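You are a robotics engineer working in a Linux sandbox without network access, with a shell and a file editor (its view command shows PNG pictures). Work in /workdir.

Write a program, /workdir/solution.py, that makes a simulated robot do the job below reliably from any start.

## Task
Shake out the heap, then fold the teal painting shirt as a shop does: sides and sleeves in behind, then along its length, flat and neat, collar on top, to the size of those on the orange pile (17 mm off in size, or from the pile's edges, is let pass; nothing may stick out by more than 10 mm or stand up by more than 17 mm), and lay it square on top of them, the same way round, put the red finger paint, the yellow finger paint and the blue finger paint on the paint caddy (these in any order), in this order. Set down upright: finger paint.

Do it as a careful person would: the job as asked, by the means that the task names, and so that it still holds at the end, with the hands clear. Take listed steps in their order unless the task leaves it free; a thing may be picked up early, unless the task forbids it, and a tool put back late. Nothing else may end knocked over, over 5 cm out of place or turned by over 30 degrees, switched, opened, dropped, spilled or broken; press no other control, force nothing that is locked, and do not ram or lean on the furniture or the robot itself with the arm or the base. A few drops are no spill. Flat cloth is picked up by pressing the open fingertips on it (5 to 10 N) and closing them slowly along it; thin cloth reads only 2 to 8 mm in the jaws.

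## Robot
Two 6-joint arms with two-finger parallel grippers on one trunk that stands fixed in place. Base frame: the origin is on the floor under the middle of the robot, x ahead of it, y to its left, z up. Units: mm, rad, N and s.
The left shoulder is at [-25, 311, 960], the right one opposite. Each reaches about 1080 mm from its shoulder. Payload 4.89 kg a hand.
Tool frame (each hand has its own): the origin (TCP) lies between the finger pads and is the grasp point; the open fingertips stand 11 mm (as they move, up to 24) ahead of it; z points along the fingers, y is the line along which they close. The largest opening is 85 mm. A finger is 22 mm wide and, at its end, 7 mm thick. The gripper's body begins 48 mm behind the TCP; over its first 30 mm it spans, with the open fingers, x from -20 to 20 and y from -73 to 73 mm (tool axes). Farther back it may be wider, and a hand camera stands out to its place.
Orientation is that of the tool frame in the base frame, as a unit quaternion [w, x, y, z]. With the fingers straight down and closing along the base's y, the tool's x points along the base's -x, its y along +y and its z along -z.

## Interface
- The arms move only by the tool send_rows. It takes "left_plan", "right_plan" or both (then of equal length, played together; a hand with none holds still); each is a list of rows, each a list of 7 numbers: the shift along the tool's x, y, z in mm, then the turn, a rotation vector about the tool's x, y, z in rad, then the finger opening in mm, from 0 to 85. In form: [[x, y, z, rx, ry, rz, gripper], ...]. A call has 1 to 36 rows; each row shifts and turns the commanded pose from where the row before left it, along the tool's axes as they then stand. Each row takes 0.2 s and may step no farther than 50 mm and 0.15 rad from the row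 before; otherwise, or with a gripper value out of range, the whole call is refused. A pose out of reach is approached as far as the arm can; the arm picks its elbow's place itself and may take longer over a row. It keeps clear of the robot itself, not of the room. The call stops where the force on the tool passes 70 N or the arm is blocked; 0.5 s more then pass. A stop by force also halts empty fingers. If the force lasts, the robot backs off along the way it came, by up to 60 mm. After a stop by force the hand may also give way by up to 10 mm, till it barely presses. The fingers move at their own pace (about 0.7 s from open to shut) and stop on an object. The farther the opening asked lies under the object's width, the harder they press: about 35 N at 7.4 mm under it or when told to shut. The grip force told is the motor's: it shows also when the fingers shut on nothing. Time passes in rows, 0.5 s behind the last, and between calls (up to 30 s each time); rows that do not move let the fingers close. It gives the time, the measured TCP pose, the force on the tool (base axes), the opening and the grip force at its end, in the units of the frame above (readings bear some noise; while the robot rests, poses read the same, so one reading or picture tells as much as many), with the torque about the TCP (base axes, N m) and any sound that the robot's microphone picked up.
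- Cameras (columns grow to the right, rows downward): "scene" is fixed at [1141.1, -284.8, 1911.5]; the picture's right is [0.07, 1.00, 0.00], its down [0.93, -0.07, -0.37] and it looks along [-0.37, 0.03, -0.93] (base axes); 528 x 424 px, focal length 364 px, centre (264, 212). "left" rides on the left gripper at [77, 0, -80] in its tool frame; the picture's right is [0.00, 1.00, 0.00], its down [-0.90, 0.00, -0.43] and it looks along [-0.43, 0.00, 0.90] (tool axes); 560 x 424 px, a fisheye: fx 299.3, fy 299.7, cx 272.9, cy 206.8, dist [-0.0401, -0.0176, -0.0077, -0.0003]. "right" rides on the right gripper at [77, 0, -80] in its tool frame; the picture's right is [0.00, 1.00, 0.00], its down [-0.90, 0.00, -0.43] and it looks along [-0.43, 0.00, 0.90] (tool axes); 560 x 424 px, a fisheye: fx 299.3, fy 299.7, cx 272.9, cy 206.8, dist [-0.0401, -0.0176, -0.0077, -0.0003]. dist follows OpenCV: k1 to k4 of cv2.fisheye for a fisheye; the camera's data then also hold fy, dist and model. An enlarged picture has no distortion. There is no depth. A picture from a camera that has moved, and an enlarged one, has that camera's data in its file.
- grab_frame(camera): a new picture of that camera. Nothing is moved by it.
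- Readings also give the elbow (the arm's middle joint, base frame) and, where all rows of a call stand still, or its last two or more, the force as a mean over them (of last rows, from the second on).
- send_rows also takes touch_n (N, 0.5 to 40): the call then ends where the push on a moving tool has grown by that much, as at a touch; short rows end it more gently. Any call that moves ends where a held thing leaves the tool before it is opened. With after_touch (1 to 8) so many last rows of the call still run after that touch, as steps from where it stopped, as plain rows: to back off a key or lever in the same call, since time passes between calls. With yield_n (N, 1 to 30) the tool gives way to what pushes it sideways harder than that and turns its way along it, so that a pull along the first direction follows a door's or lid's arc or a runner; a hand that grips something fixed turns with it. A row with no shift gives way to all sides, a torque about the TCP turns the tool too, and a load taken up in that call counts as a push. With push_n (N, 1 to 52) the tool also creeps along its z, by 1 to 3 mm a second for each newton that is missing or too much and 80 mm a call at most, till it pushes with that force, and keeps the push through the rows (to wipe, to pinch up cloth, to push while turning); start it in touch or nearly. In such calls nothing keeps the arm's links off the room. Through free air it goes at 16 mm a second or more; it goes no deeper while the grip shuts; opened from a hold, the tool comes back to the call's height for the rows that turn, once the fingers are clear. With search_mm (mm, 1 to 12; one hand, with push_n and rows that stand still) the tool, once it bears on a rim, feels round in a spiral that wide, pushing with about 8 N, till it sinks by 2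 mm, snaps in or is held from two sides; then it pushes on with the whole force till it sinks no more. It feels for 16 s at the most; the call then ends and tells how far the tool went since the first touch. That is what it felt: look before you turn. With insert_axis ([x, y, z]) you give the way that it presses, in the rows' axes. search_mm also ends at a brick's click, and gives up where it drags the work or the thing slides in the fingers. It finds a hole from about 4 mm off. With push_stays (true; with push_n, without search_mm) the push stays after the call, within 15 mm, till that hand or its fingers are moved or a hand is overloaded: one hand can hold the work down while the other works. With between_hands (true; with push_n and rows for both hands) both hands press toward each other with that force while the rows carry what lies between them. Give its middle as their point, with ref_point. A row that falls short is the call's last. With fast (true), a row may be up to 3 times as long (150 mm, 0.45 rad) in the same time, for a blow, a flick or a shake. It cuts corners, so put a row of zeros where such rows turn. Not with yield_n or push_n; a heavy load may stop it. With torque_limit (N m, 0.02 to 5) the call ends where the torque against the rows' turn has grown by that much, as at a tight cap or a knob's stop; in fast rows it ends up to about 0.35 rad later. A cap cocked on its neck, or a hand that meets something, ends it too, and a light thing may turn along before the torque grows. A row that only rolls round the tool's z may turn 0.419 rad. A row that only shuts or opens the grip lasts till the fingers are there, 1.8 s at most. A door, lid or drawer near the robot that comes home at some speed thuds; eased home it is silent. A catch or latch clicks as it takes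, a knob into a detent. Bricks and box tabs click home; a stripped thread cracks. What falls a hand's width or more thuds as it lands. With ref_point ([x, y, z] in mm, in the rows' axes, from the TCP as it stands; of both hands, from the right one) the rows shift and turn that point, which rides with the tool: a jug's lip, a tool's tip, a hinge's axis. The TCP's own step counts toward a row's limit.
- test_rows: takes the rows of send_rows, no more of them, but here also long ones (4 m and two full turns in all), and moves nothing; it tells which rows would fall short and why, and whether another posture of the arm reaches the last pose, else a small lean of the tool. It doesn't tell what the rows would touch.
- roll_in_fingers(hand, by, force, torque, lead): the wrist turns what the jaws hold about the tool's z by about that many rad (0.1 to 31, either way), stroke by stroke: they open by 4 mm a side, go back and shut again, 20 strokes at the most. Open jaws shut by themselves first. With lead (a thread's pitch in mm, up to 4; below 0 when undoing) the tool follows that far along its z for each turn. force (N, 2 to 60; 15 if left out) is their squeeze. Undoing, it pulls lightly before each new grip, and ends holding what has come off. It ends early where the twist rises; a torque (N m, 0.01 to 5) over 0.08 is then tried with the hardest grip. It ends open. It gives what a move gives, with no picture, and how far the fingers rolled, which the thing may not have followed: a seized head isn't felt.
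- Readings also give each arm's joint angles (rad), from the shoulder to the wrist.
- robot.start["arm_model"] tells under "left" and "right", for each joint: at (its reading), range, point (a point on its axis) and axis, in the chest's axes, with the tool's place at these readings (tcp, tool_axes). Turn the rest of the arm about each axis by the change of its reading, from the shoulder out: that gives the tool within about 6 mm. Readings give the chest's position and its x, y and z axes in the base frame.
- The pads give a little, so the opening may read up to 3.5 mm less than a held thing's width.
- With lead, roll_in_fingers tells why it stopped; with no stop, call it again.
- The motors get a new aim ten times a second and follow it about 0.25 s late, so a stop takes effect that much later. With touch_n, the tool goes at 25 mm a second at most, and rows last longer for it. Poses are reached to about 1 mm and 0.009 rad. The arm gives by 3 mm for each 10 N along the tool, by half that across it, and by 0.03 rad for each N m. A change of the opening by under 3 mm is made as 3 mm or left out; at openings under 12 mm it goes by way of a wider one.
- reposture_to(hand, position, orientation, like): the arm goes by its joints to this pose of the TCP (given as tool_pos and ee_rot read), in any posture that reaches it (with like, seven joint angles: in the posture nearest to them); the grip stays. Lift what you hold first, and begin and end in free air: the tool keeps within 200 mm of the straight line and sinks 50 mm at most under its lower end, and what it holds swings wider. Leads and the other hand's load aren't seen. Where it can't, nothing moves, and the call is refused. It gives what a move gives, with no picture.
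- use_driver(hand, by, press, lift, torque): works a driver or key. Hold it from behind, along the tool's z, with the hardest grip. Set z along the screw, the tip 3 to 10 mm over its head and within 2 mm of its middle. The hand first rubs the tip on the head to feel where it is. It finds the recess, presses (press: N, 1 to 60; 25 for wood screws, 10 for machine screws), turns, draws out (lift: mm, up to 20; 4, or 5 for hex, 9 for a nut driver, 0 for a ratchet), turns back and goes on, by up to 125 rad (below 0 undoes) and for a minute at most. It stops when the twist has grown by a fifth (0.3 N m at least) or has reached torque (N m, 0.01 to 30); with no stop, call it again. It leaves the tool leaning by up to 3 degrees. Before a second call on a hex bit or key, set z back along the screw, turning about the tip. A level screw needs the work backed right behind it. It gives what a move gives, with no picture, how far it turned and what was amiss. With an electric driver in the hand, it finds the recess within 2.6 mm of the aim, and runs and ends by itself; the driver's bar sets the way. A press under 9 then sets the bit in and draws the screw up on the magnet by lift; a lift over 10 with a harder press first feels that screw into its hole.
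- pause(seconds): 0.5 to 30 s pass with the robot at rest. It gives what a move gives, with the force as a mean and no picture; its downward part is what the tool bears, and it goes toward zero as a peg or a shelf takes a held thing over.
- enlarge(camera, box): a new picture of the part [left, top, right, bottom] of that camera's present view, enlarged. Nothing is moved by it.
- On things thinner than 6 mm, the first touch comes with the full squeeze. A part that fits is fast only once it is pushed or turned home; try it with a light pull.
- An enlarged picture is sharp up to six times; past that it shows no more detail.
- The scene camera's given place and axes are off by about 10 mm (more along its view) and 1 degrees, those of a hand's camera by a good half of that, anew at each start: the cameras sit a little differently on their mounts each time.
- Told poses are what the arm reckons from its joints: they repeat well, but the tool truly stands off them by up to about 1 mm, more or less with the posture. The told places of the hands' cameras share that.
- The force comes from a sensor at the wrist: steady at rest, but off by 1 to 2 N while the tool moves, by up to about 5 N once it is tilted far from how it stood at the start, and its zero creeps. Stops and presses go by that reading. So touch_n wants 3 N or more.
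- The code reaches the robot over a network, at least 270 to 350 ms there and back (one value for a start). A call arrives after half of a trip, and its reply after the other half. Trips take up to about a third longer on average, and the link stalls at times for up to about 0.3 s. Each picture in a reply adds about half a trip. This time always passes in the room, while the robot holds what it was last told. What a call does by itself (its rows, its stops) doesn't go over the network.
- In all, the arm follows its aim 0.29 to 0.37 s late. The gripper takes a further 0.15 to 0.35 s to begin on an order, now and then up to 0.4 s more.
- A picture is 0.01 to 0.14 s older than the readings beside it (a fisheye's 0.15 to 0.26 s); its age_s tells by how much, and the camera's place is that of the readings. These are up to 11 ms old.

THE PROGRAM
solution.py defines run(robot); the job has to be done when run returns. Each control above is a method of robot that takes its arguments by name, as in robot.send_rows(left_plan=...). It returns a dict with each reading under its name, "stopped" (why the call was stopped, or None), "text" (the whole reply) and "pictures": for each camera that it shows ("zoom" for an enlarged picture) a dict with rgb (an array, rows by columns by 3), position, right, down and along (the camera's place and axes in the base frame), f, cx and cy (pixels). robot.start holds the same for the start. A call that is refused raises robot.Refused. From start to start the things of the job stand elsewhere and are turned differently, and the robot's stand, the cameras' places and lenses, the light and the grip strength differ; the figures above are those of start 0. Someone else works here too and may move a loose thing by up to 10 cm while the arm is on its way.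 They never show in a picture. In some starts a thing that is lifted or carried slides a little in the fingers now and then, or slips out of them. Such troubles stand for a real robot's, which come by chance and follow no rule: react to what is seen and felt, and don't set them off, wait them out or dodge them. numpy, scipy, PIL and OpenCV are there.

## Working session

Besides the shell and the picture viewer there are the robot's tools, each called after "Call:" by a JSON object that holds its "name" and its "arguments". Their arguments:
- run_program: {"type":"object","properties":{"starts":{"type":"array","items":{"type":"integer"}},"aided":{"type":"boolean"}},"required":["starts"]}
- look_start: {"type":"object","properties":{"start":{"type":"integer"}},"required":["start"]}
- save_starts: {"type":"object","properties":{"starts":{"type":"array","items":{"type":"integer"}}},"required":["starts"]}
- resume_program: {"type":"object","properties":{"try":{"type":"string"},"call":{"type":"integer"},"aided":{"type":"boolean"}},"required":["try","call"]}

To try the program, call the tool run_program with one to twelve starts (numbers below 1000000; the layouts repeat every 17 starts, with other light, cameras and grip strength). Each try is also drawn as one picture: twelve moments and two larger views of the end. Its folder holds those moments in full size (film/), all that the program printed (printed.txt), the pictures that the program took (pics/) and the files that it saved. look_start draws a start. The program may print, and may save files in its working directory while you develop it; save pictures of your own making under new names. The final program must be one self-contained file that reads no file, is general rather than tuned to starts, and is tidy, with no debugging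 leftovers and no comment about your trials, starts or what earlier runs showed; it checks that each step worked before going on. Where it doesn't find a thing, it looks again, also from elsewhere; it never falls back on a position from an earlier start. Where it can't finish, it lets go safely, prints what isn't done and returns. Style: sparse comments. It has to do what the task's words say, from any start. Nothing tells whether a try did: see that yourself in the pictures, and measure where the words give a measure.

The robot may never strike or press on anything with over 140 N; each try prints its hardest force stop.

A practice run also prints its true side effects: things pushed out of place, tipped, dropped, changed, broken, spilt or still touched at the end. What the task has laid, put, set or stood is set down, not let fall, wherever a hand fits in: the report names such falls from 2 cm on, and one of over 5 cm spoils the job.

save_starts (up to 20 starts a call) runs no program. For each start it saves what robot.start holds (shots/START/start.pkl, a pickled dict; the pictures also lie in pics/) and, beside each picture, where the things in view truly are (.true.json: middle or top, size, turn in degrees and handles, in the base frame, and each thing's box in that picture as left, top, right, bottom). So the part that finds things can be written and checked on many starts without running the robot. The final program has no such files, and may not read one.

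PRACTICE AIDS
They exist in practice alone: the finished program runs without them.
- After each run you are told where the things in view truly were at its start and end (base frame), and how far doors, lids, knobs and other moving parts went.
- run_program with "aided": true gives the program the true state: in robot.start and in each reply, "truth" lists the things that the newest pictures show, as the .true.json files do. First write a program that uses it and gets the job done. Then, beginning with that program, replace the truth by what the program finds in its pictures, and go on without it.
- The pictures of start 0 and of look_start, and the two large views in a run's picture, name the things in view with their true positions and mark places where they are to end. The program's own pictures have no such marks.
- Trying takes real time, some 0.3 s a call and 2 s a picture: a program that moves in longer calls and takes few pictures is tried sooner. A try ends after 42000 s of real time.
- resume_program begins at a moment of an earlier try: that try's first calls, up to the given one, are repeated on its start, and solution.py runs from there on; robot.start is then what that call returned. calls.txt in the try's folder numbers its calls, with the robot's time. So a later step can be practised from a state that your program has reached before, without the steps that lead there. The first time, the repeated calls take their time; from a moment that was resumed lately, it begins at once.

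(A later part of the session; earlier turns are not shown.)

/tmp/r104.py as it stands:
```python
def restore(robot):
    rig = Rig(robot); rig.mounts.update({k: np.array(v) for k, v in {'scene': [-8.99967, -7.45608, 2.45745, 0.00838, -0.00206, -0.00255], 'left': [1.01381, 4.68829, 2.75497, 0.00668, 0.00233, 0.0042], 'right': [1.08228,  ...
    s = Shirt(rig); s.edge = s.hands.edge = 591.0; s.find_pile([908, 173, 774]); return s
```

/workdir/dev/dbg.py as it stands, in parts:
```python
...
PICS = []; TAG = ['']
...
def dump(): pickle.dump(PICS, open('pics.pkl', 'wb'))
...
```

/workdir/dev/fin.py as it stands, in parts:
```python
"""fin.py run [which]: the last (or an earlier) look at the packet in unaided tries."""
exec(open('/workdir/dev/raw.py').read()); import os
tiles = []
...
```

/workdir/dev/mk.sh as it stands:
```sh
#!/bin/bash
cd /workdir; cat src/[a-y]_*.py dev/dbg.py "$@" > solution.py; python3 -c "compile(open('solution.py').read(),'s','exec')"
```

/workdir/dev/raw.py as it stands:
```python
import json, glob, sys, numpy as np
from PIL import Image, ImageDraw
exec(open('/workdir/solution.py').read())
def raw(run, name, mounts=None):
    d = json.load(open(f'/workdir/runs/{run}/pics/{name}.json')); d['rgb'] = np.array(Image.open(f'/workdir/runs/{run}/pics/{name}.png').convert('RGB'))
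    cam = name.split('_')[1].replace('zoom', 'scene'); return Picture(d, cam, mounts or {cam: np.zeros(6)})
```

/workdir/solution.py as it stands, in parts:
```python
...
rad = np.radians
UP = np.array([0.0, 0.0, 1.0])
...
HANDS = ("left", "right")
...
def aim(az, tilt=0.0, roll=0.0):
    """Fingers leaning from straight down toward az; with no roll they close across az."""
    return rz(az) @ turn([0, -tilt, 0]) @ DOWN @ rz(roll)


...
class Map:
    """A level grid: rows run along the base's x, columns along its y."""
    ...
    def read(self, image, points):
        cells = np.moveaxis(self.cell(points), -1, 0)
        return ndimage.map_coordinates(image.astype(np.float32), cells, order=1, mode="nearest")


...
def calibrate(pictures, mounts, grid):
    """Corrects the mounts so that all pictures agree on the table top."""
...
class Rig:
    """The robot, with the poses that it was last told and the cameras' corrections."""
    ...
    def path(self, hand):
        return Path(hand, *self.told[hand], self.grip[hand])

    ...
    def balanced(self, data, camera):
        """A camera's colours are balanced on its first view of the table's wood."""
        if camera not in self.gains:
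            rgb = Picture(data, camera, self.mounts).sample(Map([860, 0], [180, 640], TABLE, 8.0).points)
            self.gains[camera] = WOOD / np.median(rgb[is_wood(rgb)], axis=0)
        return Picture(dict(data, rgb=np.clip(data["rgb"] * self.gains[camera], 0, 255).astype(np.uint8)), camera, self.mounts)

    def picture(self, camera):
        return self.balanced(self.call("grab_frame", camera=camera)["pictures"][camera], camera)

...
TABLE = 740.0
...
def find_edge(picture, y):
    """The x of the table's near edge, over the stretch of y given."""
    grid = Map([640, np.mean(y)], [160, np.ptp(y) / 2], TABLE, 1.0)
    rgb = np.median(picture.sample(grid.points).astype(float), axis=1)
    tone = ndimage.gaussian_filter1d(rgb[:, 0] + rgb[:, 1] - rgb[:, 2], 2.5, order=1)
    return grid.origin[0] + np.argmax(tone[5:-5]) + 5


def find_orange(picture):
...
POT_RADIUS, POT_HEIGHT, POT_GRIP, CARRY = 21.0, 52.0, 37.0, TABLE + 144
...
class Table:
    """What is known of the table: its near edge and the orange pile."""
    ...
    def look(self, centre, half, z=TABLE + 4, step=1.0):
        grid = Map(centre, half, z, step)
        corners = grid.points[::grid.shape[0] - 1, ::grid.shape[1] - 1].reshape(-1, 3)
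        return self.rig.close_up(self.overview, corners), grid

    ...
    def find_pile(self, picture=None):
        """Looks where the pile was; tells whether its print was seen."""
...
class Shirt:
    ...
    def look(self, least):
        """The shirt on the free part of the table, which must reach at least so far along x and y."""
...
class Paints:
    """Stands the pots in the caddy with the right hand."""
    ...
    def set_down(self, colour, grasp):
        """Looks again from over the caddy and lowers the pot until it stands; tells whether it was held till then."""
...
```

View /workdir/pics/a.png

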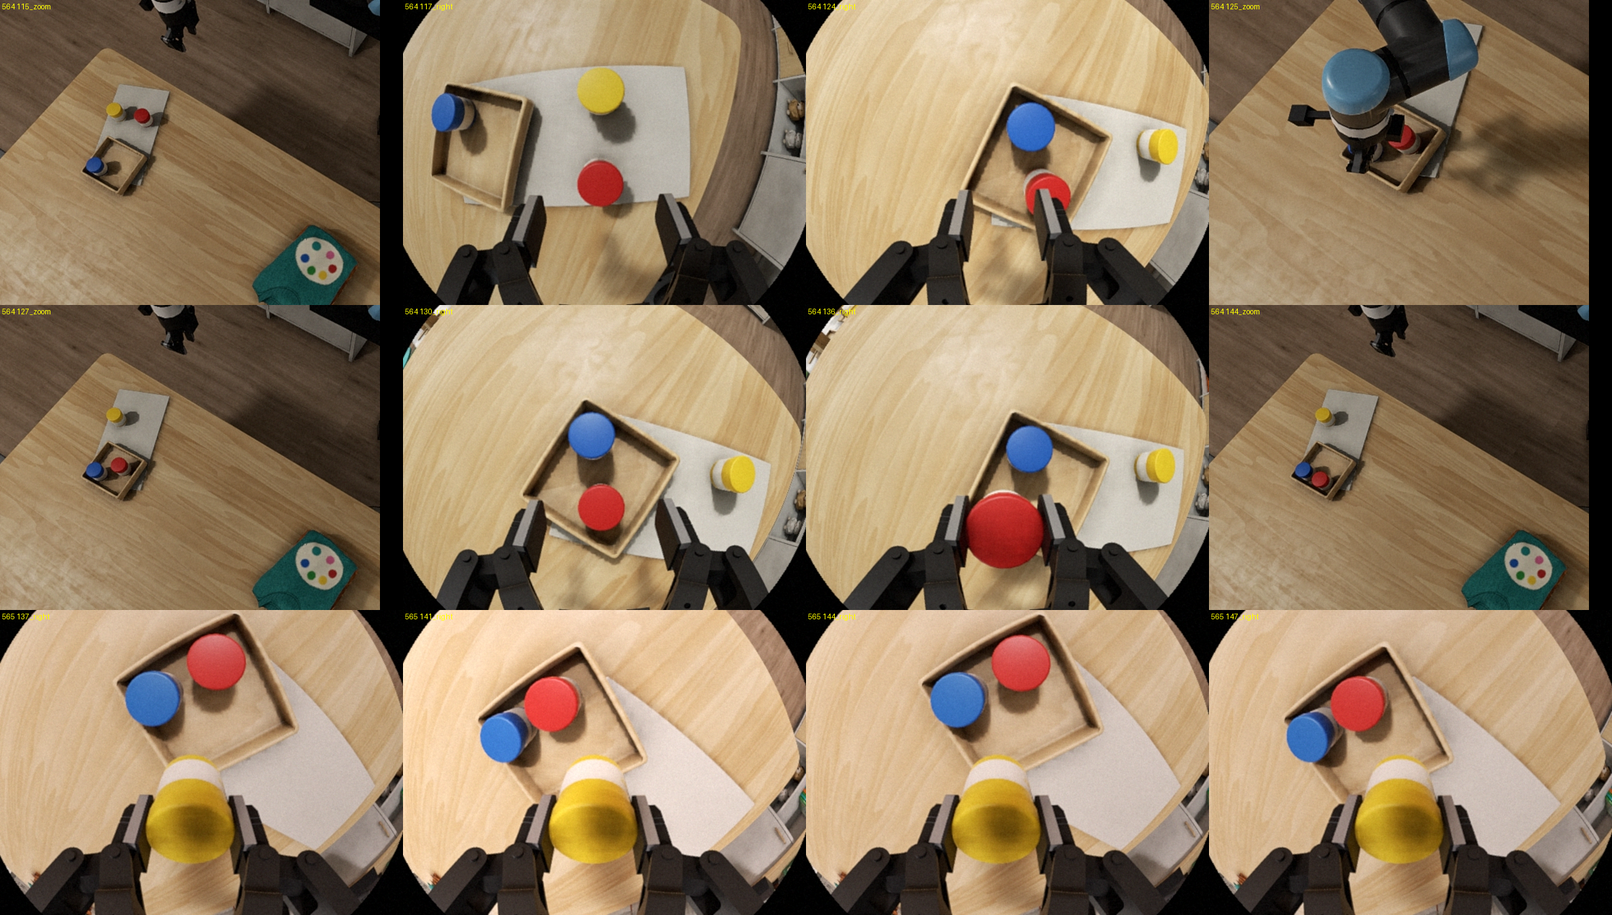

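```bash
cd /workdir && cat dev/r524.py dev/r524b.py dev/rs.py | cut -c1-240; for n in 045 046 047 048 049 050 051; do echo $n; tail -3 runs/${n}_*/printed.txt | cut -c1-200; done; grep -n "t=" runs/045_*/log.txt | head -8 | cut -c1-200
```

```text
def run(robot):
    log(robot.start['text']); log([(t['name'], t['centre'], t.get('tilt')) for t in robot.start.get('truth', [])])
    rig = Rig(robot); rig.grip['right'] = POT_GRIP; rig.mounts.update({k: np.array(v) for k, v in {'scene': [-1.92026, 4.50745, -12.57942, 0.0079, -0.01679, 0.00589], 'left': [1.31544, 0.28353, -1.79706, 0.00107, 0.00589, -0.00393], 'right'
    t = Table(rig); t.edge, t.right = 592, -54; TAG[0] = 'start'; rig.picture('right')
    log([(q['name'], q['centre'], q.get('tilt')) for q in PICS[-1]['truth']])
    try:
        P = Paints(rig, t); log('holding', P.holding())
        P.caddy = np.array([927, -622, 776.]), rad(75); P.view = t.look(P.caddy[0], 200)[0]
        P.pots = dict(yellow=(np.array([960, -602, 777.]), UP), red=(np.array([757, -604, 772.]), UP))
        P.set_down('red', (rad(20), 0 if rig.told['right'][1][2, 0] * aim(0, 0.3)[2, 0] > 0 else np.pi, 0.0)); P.put_away(); print('all in')
    except Trouble as e: log('TROUBLE', e); print(e); TAG[0] = 'trouble'; rig.picture('scene')
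    finally: dump()

def run(robot):
    log(robot.start['text']); log([(t['name'], t['centre'], t.get('tilt')) for t in robot.start.get('truth', [])])
    rig = Rig(robot); rig.mounts.update({k: np.array(v) for k, v in {'scene': [-1.92026, 4.50745, -12.57942, 0.0079, -0.01679, 0.00589], 'left': [1.31544, 0.28353, -1.79706, 0.00107, 0.00589, -0.00393], 'right': [4.26304, 1.38277, 9.02352, 
    t = Table(rig); t.edge, t.right = 592, -54; TAG[0] = 'start'; rig.picture('right')
    log([(q['name'], q['centre'], q.get('tilt')) for q in PICS[-1]['truth']])
    try:
        P = Paints(rig, t); log('holding', P.holding())
        P.caddy = np.array([927, -622, 776.]), rad(75); P.view = t.look(P.caddy[0], 200)[0]
        P.pots = dict(yellow=(np.array([960, -602, 777.]), UP), red=(np.array([757, -604, 772.]), UP))
        P.set_down('red', (rad(20), 0 if rig.told['right'][1][2, 0] * aim(0, 0.3)[2, 0] > 0 else np.pi, 0.0)); P.put_away(); print('all in')
    except Trouble as e: log('TROUBLE', e); print(e); TAG[0] = 'trouble'; rig.picture('scene')
    finally: dump()
traced(Paints, 'turn_round')
"""rs.py run: prints a restore() for resuming that run."""
exec(open('/workdir/dev/pv.py').read()); import re
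r = sys.argv[1]; E = load(r); m = re.search(r'edge ([\d.]+) right \S+ pile (\[.*?\])', open(f'/workdir/runs/{r}/log.txt').read())
print(f'''def restore(robot):
    rig = Rig(robot); rig.mounts.update({{k: np.array(v) for k, v in { {k: v.round(5).tolist() for k, v in E[-1]["mounts"].items()} }.items()}})
    t = Table(rig); t.edge = {m[1]}; t.pile = np.array({m[2]}, float); t.find_pile(); return Shirt(rig, t)
''')
045
046
not on the caddy: red
047
all in
048
not on the caddy: red
049
not on the caddy: red
050
not on the caddy: red
051
all in
24:1 grab r1 t=None  T[935,107,804][954,36,798][931,113,812][928,14,805][974,37,783] 0.26 825
```

```bash
cd /workdir && cat > dev/mo.py <<'P'
"""mo.py run: recomputes the survey of an unaided try and prints a restore()."""
exec(open('/workdir/dev/raw.py').read().replace("open('/workdir/solution.py')", "open('/workdir/old/final_055.py')")); import os
r = sys.argv[1]; names = sorted(os.path.basename(f)[:-4] for f in glob.glob(f'/workdir/runs/{r}/pics/*.png'))[3:]
rig = Rig.__new__(Rig); rig.gains = {}; rig.mounts = {n: np.zeros(6) for n in ('scene',) + HANDS}
P = [rig.balanced(raw(r, n).data, n.split('_')[1].replace('zoom', 'scene')) for n in names[:10]]
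o = find_orange(P[0]); right = o[:, 1].min(); calibrate(P[1:9], rig.mounts, Map([880, right - 60], [340, 620], TABLE, 2.0))
t = Table.__new__(Table); t.pile = o.mean(0); t.find_pile(P[9]); edge = find_edge(P[1], [right - 380, right - 40])
print(f'''def restore(robot):
    rig = Rig(robot); rig.mounts.update({{k: np.array(v) for k, v in { {k: v.round(5).tolist() for k, v in rig.mounts.items()} }.items()}})
    rig.gains.update({{k: np.array(v) for k, v in { {k: v.round(4).tolist() for k, v in rig.gains.items()} }.items()}})
    t = Table(rig); t.edge, t.right, t.pile, t.facing = {edge}, {t.right:.1f}, np.array({t.pile.round(1).tolist()}), {t.facing:.3f}; return rig, t
''')
P
python3 dev/mo.py 055_start564 > dev/r564.py; cat dev/r564.py | cut -c1-200; cat > dev/x8.py <<'P'
def run(robot):
    print(robot.start['text'][:900]); rig, t = restore(robot); rig.grip['right'] = POT_GRIP; TAG[0] = 'start'
    pots = lambda: [(q['centre'], q.get('tilt')) for q in PICS[-1]['truth'] if 'finger' in q['name']]
    try:
        rig.picture('right'); print(pots(), 'tcp', rig.told['right'][0], 'z', rig.told['right'][1][:, 2].round(2))
        P = Paints(rig, t); P.caddy = np.array([933, -715, 776.]), rad(94); P.view = t.look(P.caddy[0], 200)[0]
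        P.pots = dict(blue=(np.array([963, -742, 777.]), UP), red=(np.array([779, -731, 772.]), UP), yellow=(np.array([807, -811, 772.]), UP))
        R = rig.told['right'][1]; tilt = np.arccos(-R[2, 2] * .99999)
        print(P.set_down('red', (rad(round(np.degrees(tilt), -1)), 0 if R[2, 0] * aim(0, 0.3)[2, 0] > 0 else np.pi, 0.0))); rig.picture('right'); print(pots())
    finally: dump()
P
dev/mk.sh dev/e15.py dev/r564.py dev/x8.py
```

```text
def restore(robot):
    rig = Rig(robot); rig.mounts.update({k: np.array(v) for k, v in {'scene': [-1.04155, 2.03558, 13.49302, -0.01013, -0.00972, -0.00331], 'left': [-4.05544, -4.45462, 3.10138, 0.00112, -0.00069, 0.00
    rig.gains.update({k: np.array(v) for k, v in {'scene': [1.0516, 1.0709, 1.1149], 'left': [1.094, 1.0794, 0.9898], 'right': [0.8316, 0.7907, 0.7348]}.items()})
    t = Table(rig); t.edge, t.right, t.pile, t.facing = 641.0, -203.9, np.array([901.7, -94.7, 774.0]), -0.135; return rig, t
```

Call:
{"name": "resume_program", "arguments": {"try": "055_start564", "call": 94, "aided": true}}

```text
start 564: the program ran to its end; ended at 266 s after 7 calls; force stops 0; side effects: paint tub red was dropped, not set down; finger paint was let fall 8 cm into its place; picture: runs/056_start564/film.png
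truly, at the start (base frame, mm): teal painting shirt middle [861.0, 192.0, 772.0], its own corners (two of the hem, then the upper outer ends) [[777.0, 173.0, 742.0], [853.0, 195.0, 741.0], [914.0, 95.0, 741.0], [801.0, 263.0, 741.0]], the middle of its top edge [952.0, 168.0, 742.0], 20% lying open; finger paint middle [779.0, -731.0, 772.0], turned -67.0 degrees; paint caddy middle [933.0, -715.0, 761.0], turned 94.0 degrees; finger paint middle [807.0, -811.0, 772.0], turned -67.0 degrees; finger paint middle [726.0, -816.0, 772.0], turned 31.0 degrees
truly, at the end (base frame, mm): teal painting shirt middle [896.0, -97.0, 796.0], its own corners (two of the hem, then the upper outer ends) [[953.0, -59.0, 802.0], [981.0, -118.0, 791.0], [958.0, -64.0, 809.0], [932.0, -149.0, 802.0]], the middle of its top edge [1006.0, -114.0, 787.0], 26% lying open; finger paint middle [911.0, -698.0, 777.0], turned -58.0 degrees; paint caddy middle [933.0, -715.0, 761.0], turned 94.0 degrees; finger paint middle [807.0, -811.0, 772.0], turned -67.0 degrees; finger paint middle [963.0, -742.0, 777.0], turned 20.0 degrees; paint board middle [833.0, -754.0, 743.0], turned -67.0 degrees; folded painting shirt middle [900.0, -96.0, 771.0], turned -98.0 degrees; folded painting shirt middle [910.0, -111.0, 750.0], turned -100.0 degrees
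time: 259.6
left_tool_pos: [541.9, -75.2, 958.0]
left_ee_rot: [-0.002, 0.501, 0.866, 0.002]
left_force: [-1.1, -0.2, 1.3]
left_wrist_torque: [0.01, -0.16, -0.01]
left_opening: 20.0
left_grip_force: 0.0
left_joint angles: [0.606, 0.515, 0.0, 1.393, 1.902, 1.574, -0.443]
left_elbow: [228.0, 295.0, 1329.9]
right_tool_pos: [777.9, -732.6, 882.9]
right_ee_rot: [0.099, 0.808, -0.563, 0.144]
right_force: [-0.4, -1.4, -1.9]
right_wrist_torque: [0.12, -0.05, 0.02]
right_opening: 41.6
right_grip_force: 17.5
right_joint angles: [-0.513, 0.719, 0.0, 1.379, 2.37, 1.794, -2.468]
right_elbow: [307.0, -551.1, 1280.0]
right joints allow a turn about the tool's z of: [5.411, -0.524]
chest position: [0.2, 0.2, 959.9]
chest axes: [[1.0, 0.0, 0.0], [0.0, 1.0, 0.0], [0.0, 0.0, 1.0]]
[([778.0, -731.0, 859.0], 0), ([807.0, -811.0, 772.0], 0), ([963.0, -742.0, 777.0], 0)] tcp [ 777.9 -732.6  882.9] z [ 0.12 -0.32 -0.94]
False
[([911.0, -698.0, 777.0], 0), ([807.0, -811.0, 772.0], 0), ([963.0, -742.0, 777.0], 0)]
```

```bash
cd /workdir && cat src/g_paints.py && cat dev/final.sh
```

```text
# ---------------------------------------------------------------- the paints

CORNERS = [[x, y, 0] for x in (29, -29) for y in (27, -27)]
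WALLS = [[17.5 * i, 16.5 * j, 0] for i in range(-2, 3) for j in range(-2, 3) if 2 in (abs(i), abs(j))]


def hand_points(opening):
    """Points on the fingers and the body of a hand, in its tool frame."""
    fingers = [[x, side * (opening / 2 + y), z] for side in (1, -1) for x in (-11, 0, 11)
               for y, z in ((0, 22), (8, 22), (9, 0), (14, -15), (28, -35))]
    return np.concatenate([fingers, BODY, [[x, y, -48] for x in (-22, 22) for y in (-30, 0, 30)]])


class Paints:
    """Stands the pots in the caddy with the right hand."""

    def __init__(self, rig, table):
        self.rig, self.table, self.pots, self.caddy, self.view = rig, table, {}, None, None

    def survey(self):
        """Finds the caddy and the pots from above, and what is missing with the hand's camera."""
        rig, table = self.rig, self.table
        table.clear_view()
        centre = np.array([table.edge + 250, table.right - 640, TABLE])
        picture, grid = table.look(centre + [0, 40, 0], [310, 370], TABLE + 45, 3.0)
        self.pots, self.caddy, self.view = {}, None, picture
        for shift in (100, -100, None):
            self.caddy = self.caddy or find_caddy([picture], centre + [80, 0, 0], 260)
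            for colour in PAINT_HUES if self.caddy else ():
                self.pots[colour] = self.pots.get(colour) or find_pot(picture, colour, grid, self.caddy)
            if shift is None or self.caddy and all(self.pots.values()):
                break
            R = aim(outward("right", centre), rad(20), rad(90))
            rig.go(rig.path("right").to(viewing(centre + [0, shift, 0], R, 380, (-0.43, 0, 0.9)), R, 85).wait(2))
            picture = rig.picture("right")
        if not self.caddy:
            raise Trouble("the paint caddy was not found")
        self.pots = {colour: pot for colour, pot in self.pots.items() if pot}

    def missing(self):
        home = [colour for colour, (centre, axis) in self.pots.items() if axis[2] > 0.9 and inside(self.caddy, centre, 20)]
        return [colour for colour in PAINT_HUES if colour not in home]

    def clearance(self, points, held):
        """How near the points come to the table, the caddy and the other pots when they are lowered from above."""
        gaps = [points[:, 2] - np.where(points[:, 0] > self.table.edge - 8, TABLE + 3, 0)]
        aside = (np.abs((points - self.caddy[0]) @ rz(self.caddy[1]))[:, :2] - CADDY / 2).max(1)
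        gaps.append(np.maximum(np.abs(aside + 2) - 2, points[:, 2] - CADDY_RIM + 4))
        for centre, axis in (pot for colour, pot in self.pots.items() if colour != held):
            aside = np.linalg.norm((points - centre)[:, :2], axis=1) - POT_RADIUS - 12 * (axis[2] < 0.5)
            gaps.append(np.maximum(aside, points[:, 2] - centre[2] - POT_HEIGHT / 2))
        return np.min(gaps)

    def holds(self, colour, centre, axis, grasp, opening):
        """Costs and poses for a grasp (tilt, roll, way short of the axis) whose fingertips end at the pot's middle."""
        tilt, roll, short = grasp
        standing, points = axis[2] > 0.7, hand_points(opening)
        Q = np.eye(3) if standing else upright_to(axis)
        lid = centre + POT_HEIGHT / 2 * (axis - Q @ UP) + Q @ UP * (1 + 22 * np.cos(tilt) + 11 * np.sin(tilt))
        found = []
        for az in azimuth(axis) + rad(np.arange(0, 360, 10)):
            p, R = lid - short * Q @ heading(az), Q @ aim(az, tilt, roll)
            reach = self.reach(p, R)
            room = self.clearance(p + points @ R.T, colour) if reach > 4 and R[2, 2] < -0.4 and abs(self.wrist(p, R)) < 2.8 else 0
            if room > 1.5:
                # Jaws that close along a pot's lean set it straight.
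                askew = 60 * abs(axis @ heading(az)) if standing else 60 * abs(R[2, 1])
                found.append((askew - 2 * min(room, 10) - 0.2 * min(reach, 30), p, R))
        return found

    def places(self, colour, grasp, avoid=()):
        """Holds that stand the pot in a free corner of the caddy, or else along a wall; the far ones are cheaper."""
        others = [centre for name, (centre, _) in self.pots.items() if name != colour] + list(avoid)
        found = []
        for offsets, extra in ((CORNERS, 0), (WALLS, 50)):
            for offset in () if found else offsets:
                slot = at(self.caddy[0] + rz(self.caddy[1]) @ offset, CADDY_FLOOR + POT_HEIGHT / 2)
                gap = min([54] + [np.linalg.norm((slot - centre)[:2]) for centre in others])
                far = (slot - self.caddy[0]) @ heading(outward("right", slot))
                if gap > 45:
                    found += [(cost + extra - 0.3 * far - 2 * gap, p, R) for cost, p, R in self.holds(colour, slot, UP, grasp, 52)]
        return found

    @staticmethod
    def reach(p, R):
        return min(spare("right", p, R), spare("right", at(p, CARRY), R))

    @staticmethod
    def wrist(p, R):
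        return joints("right", p, R)[0][6]

    def plan(self, colour):
        """The grasp and the pose to pick with that also serve best for setting the pot down, or None."""
        plans, short = [], 0.0 if self.pots[colour][1][2] > 0.7 else 10.0
        for grasp in [(rad(tilt), roll, short) for tilt in (0, 10, 20, 30, 40, 50, 60) for roll in (0, np.pi)]:
            places = sorted(self.places(colour, grasp), key=lambda item: item[0])[:12]
            for cost, p, R in self.holds(colour, *self.pots[colour], grasp, 66) if places else ():
                rest = min(more + 3 * abs(self.wrist(p, R) - self.wrist(q, S)) for more, q, S in places)
                plans.append((cost + rest + 8 * grasp[0] + 2 * abs(self.wrist(p, R) - self.wrist(*self.rig.told["right"])), grasp, p, R))
        return min(plans, key=lambda item: item[0])[1:] if plans else None

    def turning_plan(self, colour):
        """For a lying pot: poses that take it by its sides or ends and lay it on the free table, lid near; or None."""
        (centre, axis), plans = self.pots[colour], []
        spot = np.array([self.table.edge + 110, self.table.right - 330, TABLE + POT_RADIUS])
        for quarter, tilt, roll, shift in product(range(4), rad(np.arange(-45, 46, 15)), rad(np.arange(-30, 31, 15)), (0, -12, 12)):
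            R = turn(roll * axis) @ aim(azimuth(axis) + quarter * np.pi / 2, tilt)
            p, width = centre + R @ [shift, 0, -15], POT_HEIGHT if quarter % 2 else 2 * POT_RADIUS
            room = self.clearance(p + hand_points(width + 11) @ R.T, colour)
            # A finger may ease a neighbouring pot a little aside.
            if room < -4 or self.reach(p, R) < 4:
                continue
            for off in rad([0, -50, 50]):
                spin = rz(outward("right", spot) + np.pi + off - azimuth(axis))
                q, S = spot + spin @ (p - centre), spin @ R
                if self.reach(q, S) > 10:
                    plans.append((np.abs([tilt, roll, off, shift / 20]).sum() - min(room, 5), width, p, R, q, S))
        return min(plans, key=lambda item: item[0])[1:] if plans else None

    def lift(self, p, R, opening, width=2 * POT_RADIUS):
        """Comes down on a pot, grips it and rises; tells whether the fingers closed on it."""
        rig = self.rig
        rig.go(rig.path("right").to(at(p, CARRY), R, opening).to(p + 45 * UP))
        if rig.play(rig.path("right").to(p, step=15), touch_n=8):
            rig.play(rig.path("right").to(grip=POT_GRIP))
        gripped = self.holding() and abs(rig.opening("right") - width) < 5
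        if not gripped:
            rig.play(rig.path("right").to(grip=opening))
        rig.play(rig.path("right").to(at(rig.told["right"][0], CARRY), step=25))
        return gripped

    def lower(self, p, R):
        rig = self.rig
        if rig.play(rig.path("right").to(at(p, CARRY), R, step=30).to(p + 68 * UP)):
            rig.play(rig.path("right").to(p - 8 * UP, step=10), touch_n=4)

    def leave(self, width=2 * POT_RADIUS):
        rig = self.rig
        rig.play(rig.path("right").to(grip=width + 10))
        rig.go(rig.path("right").to(at(rig.told["right"][0], CARRY), step=18))

    def turn_round(self, colour):
        if self.pots[colour][1][2] < 0.7 and (plan := self.turning_plan(colour)):
            width, p, R, q, S = plan
            if self.lift(p, R, width + 11, width) and self.holding():
                self.lower(q, S)
                self.leave(width)

    def pick(self, colour):
        """Looks again from over the pot, grips its lid and lifts it; gives the grasp, or None where that failed."""
        rig = self.rig
        for _ in range(3):
            if not (plan := self.plan(colour)):
                return self.turn_round(colour)
            grasp, p, R = plan
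            if np.linalg.norm(rig.told["right"][0] - at(p, CARRY)) < 15 and rig.told["right"][1][:, 1] @ R[:, 1] > 0.9:
                break
            rig.go(rig.path("right").to(at(p, CARRY), R, 66).wait(2))
            centre, axis = self.pots[colour]
            pot = find_pot(rig.picture("right"), colour, Map(centre, 130, centre[2] + 20, 3.0), self.caddy, 0.6 * axis[2])
            if pot is None:
                return None
            if axis[2] > 0.7 < pot[1][2] and np.linalg.norm(pot[0] - centre) < 15:
                pot = pot[0] + POT_HEIGHT / 2 * (pot[1] - axis), axis
            self.pots[colour] = pot
        return grasp if self.lift(p, R, 66) else None

    def holding(self):
        return self.rig.opening("right") > POT_GRIP and self.rig.reading["right_grip_force"] > 5

    def stands(self, colour, place):
        """A touch well above the place is the caddy's rim, unless the pot has slid down in the fingers."""
        p = self.rig.told["right"][0]
        return p[2] < place[2] + 15 or lid_height(self.rig.picture("right"), colour, p) < CADDY_FLOOR + POT_HEIGHT + 9

    def set_down(self, colour, grasp):
        """Looks again from over the caddy and lowers the pot until it stands; tells whether it was held till then."""
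        rig, avoid = self.rig, []
        for _ in range(6):
            if not self.holding():
                return False
            here = rig.told["right"]
            places = self.places(colour, grasp, avoid) or self.places(colour, grasp)
            if not places:
                raise Trouble(f"there is no place for the {colour} paint")
            _, p, R = min(places, key=lambda item: item[0] + 3 * abs(self.wrist(*item[1:]) - self.wrist(*here)))
            if np.linalg.norm(here[0] - at(p, CARRY)) > 15:
                rig.play(rig.path("right").to(at(p, CARRY), R, step=30).wait(2))
                self.follow_caddy()
                continue
            for inward in (0.0, 0.3):
                spot = p + inward * at(self.caddy[0] - p, 0)
                self.lower(spot, R)
                held = self.holding()
                if not held or self.stands(colour, p):
                    self.leave()
                    return held
                rig.play(rig.path("right").to(at(spot, CARRY)))
            avoid.append(p)
        raise Trouble(f"the {colour} paint could not be set down")

    def follow_caddy(self):
        """Where the caddy has not been moved, the survey's view of it is the better one: no arm hides it there."""
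        (old, az), near = self.caddy, self.rig.picture("right")
        view = self.table.look(old, 200, CADDY_RIM)[0]
        found = find_caddy([view, near], old, 115)
        if not found or np.linalg.norm(found[0] - old) < 22:
            self.caddy = find_caddy([self.view, near], old, 25) or self.caddy
            return
        spin = rz(wrap(4 * (found[1] - az)) / 4)
        for colour, (centre, axis) in self.pots.items():
            if inside(self.caddy, centre):
                self.pots[colour] = found[0] + spin @ (centre - old), axis
        self.caddy, self.view = found, view

    def rank(self, centre, axis):
        """Lying pots need the most room, so they come first, above all one that lies in the caddy."""
        return axis[2] > 0.7, not inside(self.caddy, centre), centre[0]

    def put_away(self):
        """A pot that slips from the fingers is taken up and set down again, wherever it has landed."""
        tries, slipped = dict.fromkeys(PAINT_HUES, 0), dict.fromkeys(PAINT_HUES, False)
        self.survey()
        while waiting := [colour for colour in self.pots if (colour in self.missing() or slipped[colour]) and tries[colour] < 6]:
            colour = min(waiting, key=lambda name: (tries[name] // 3, *self.rank(*self.pots[name])))
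            tries[colour] += 1
            if grasp := self.pick(colour):
                slipped[colour] = not self.set_down(colour, grasp)
            self.survey()
        if self.missing():
            raise Trouble("not on the caddy: " + ", ".join(self.missing()))
cd /workdir; python3 - <<'P'
import glob
open('solution.py', 'w').write('\n\n\n'.join(open(f).read().strip() for f in sorted(glob.glob('src/[a-z]_*.py'))) + '\n')
P
python3 dev/unused.py solution.py; python3 -c "import solution"; md5sum solution.py
```

```bash
cd /workdir && cat src/c_rig.py src/z_run.py && wc -l src/*
```

```text
# ---------------------------------------------------------------- motion

class Path:
    """The rows of one hand, as poses in the base frame."""

    def __init__(self, hand, p, R, grip):
        self.hand, self.start, self.p, self.R, self.grip, self.rows = hand, p, p, R, grip, []

    def add(self, p, R, grip=None):
        self.p, self.R = np.asarray(p, float), R
        self.grip = self.grip if grip is None else float(grip)
        self.rows.append((self.p, self.R, self.grip))
        return self

    def to(self, p=None, R=None, grip=None, step=45.0, rows=1):
        p0, R0 = self.p, self.R
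        p, R = p0 if p is None else np.asarray(p, float), R0 if R is None else R
        roll = 0.0
        if step:
            # A large roll goes the way that the wrist's range allows.
            roll = joints(self.hand, p0, R0)[0][6] - joints(self.hand, p, R)[0][6]
            roll = SIDE[self.hand] * roll if abs(roll) > 2.5 else 0.0
            R = R @ rz(-roll)
            need = max(np.linalg.norm(p - p0) / step, np.linalg.norm(turn_of(R0.T @ R) + roll * UP) / 0.14)
            rows = max(rows, int(np.ceil(need)))
        for u in np.arange(1, rows + 1) / rows:
            self.add(p0 + (p - p0) * u, blend(R0, R, u) @ rz(roll * u), grip)
        return self

    def by(self, shift, **options):
        return self.to(self.p + shift, **options)

    def wait(self, rows):
        for _ in range(rows):
            self.add(self.p, self.R)
        return self

    def jaws(self, grip, rows=3, shift=(0, 0, 0.2)):
        """Works the fingers evenly; the small shift keeps the rows at their usual pace."""
        p0, g0 = self.p, self.grip
        for u in np.arange(1, rows + 1) / rows:
            self.add(p0 + u * np.asarray(shift), self.R, g0 + (grip - g0) * u)
        return self


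def calmed(path, rows):
    """The path averaged over the rows of one swing, which leaves hanging cloth still."""
    places = np.array([path.start] * (rows - 1) + [row[0] for row in path.rows] + [path.p] * (rows - 1))
    path.wait(rows - 1)
    path.rows = [(places[i:i + rows].mean(0), R, grip) for i, (_, R, grip) in enumerate(path.rows)]
    return path


class Rig:
    """The robot, with the poses that it was last told and the cameras' corrections."""

    def __init__(self, robot):
        self.robot, self.reading = robot, robot.start
        self.mounts = {name: np.zeros(6) for name in ("scene",) + HANDS}
        self.gains = {}
        self.told = {hand: self.measured(hand) for hand in HANDS}
        self.grip = {hand: min(85.0, self.opening(hand)) for hand in HANDS}

    def measured(self, hand):
        w, x, y, z = self.reading[hand + "_ee_rot"]
        return np.array(self.reading[hand + "_tool_pos"], float), Rotation.from_quat([x, y, z, w]).as_matrix()

    def opening(self, hand):
        return self.reading[hand + "_opening"]

    def force(self, hand):
        return np.array(self.reading[hand + "_force"], float)

    def call(self, name, **arguments):
        reply = getattr(self.robot, name)(**arguments)
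        if "left_tool_pos" in reply:
            self.reading = reply
        return reply

    def path(self, hand):
        return Path(hand, *self.told[hand], self.grip[hand])

    def paths(self):
        return [self.path(hand) for hand in HANDS]

    def go(self, *paths, **options):
        if not self.play(*paths, **options):
            raise Trouble("an arm was stopped")

    def play(self, *paths, **options):
        """Runs the paths together; tells whether they ran to their end."""
        count = max(len(path.rows) for path in paths)
        limit = 3 if options.get("fast") else 1
        wanted, paths = paths, [self.path(path.hand) for path in paths]
        for rows in zip(*(path.wait(count - len(path.rows)).rows for path in wanted)):
            parts = max(max(np.linalg.norm(p - path.p) / 49, np.linalg.norm(turn_of(path.R.T @ R)) / 0.147)
                        for path, (p, R, _) in zip(paths, rows))
            for path, row in zip(paths, rows):
                path.to(*row, rows=max(1, int(np.ceil(parts / limit))), step=None)
        for first in range(0, len(paths[0].rows), 36):
            plans = {}
            for path in paths:
                p, R = self.told[path.hand]
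                plans[path.hand + "_plan"] = plan = []
                for q, S, grip in path.rows[first:first + 36]:
                    plan.append([float(v) for v in (*(R.T @ (q - p)), *turn_of(R.T @ S), grip)])
                    p, R = q, S
            stopped = self.call("send_rows", **plans, **options)["stopped"]
            whole = not stopped
            for path in paths:
                p, R, self.grip[path.hand] = path.rows[first:first + 36][-1]
                now = self.measured(path.hand)
                give = 0.45 * np.linalg.norm(self.force(path.hand))
                miss = max(np.linalg.norm(now[0] - p), 200 * np.linalg.norm(turn_of(now[1].T @ R))) - give
                self.told[path.hand] = now if stopped or miss > 3 else (p, R)
                whole = whole and miss < 15
            if not whole:
                return False
        return True

    def balanced(self, data, camera):
        """A camera's colours are balanced on its first view of the table's wood."""
        if camera not in self.gains:
            rgb = Picture(data, camera, self.mounts).sample(Map([860, 0], [180, 640], TABLE, 8.0).points)
            self.gains[camera] = WOOD / np.median(rgb[is_wood(rgb)], axis=0)
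        return Picture(dict(data, rgb=np.clip(data["rgb"] * self.gains[camera], 0, 255).astype(np.uint8)), camera, self.mounts)

    def picture(self, camera):
        return self.balanced(self.call("grab_frame", camera=camera)["pictures"][camera], camera)

    def close_up(self, overview, points):
        """An enlarged scene picture that takes in the points."""
        uv = overview.pixels(points)
        size = overview.rgb.shape[1::-1]
        low, high = np.clip(uv.min(0), 0, size), np.clip(uv.max(0), 0, size)
        reply = self.call("enlarge", camera="scene", box=[int(v) for v in (*low, *high)])
        return self.balanced(reply["pictures"]["zoom"], "scene")


# ---------------------------------------------------------------- the job

def run(robot):
    rig = Rig(robot)
    table = Table(rig)
    shirt = Shirt(rig, table)
    jobs = [("shake out the heap", [table.survey, shirt.shake_out]),
            ("fold the sides in", [shirt.turn_over, shirt.fold_sides]),
            ("fold the shirt onto the pile", [shirt.fold_onto_pile, shirt.check_on_pile]),
            ("put the paints on the caddy", [Paints(rig, table).put_away])]
    try:
        while jobs:
            for step in jobs[0][1]:
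                step()
            jobs.pop(0)
        print("All steps are done.")
    except (Trouble, ValueError, robot.Refused) as trouble:
        print(f"Stopped: {trouble}. Not done: {'; '.join(name for name, _ in jobs)}.")
        with suppress(robot.Refused):
            shirt.hands.let_go()
  133 src/a_geom.py
  175 src/b_cam.py
  139 src/c_rig.py
  160 src/d_find.py
  121 src/d_pots.py
   69 src/d_table.py
  191 src/e_hands.py
  280 src/f_shirt.py
  231 src/g_paints.py
   20 src/z_run.py
 1519 total
```

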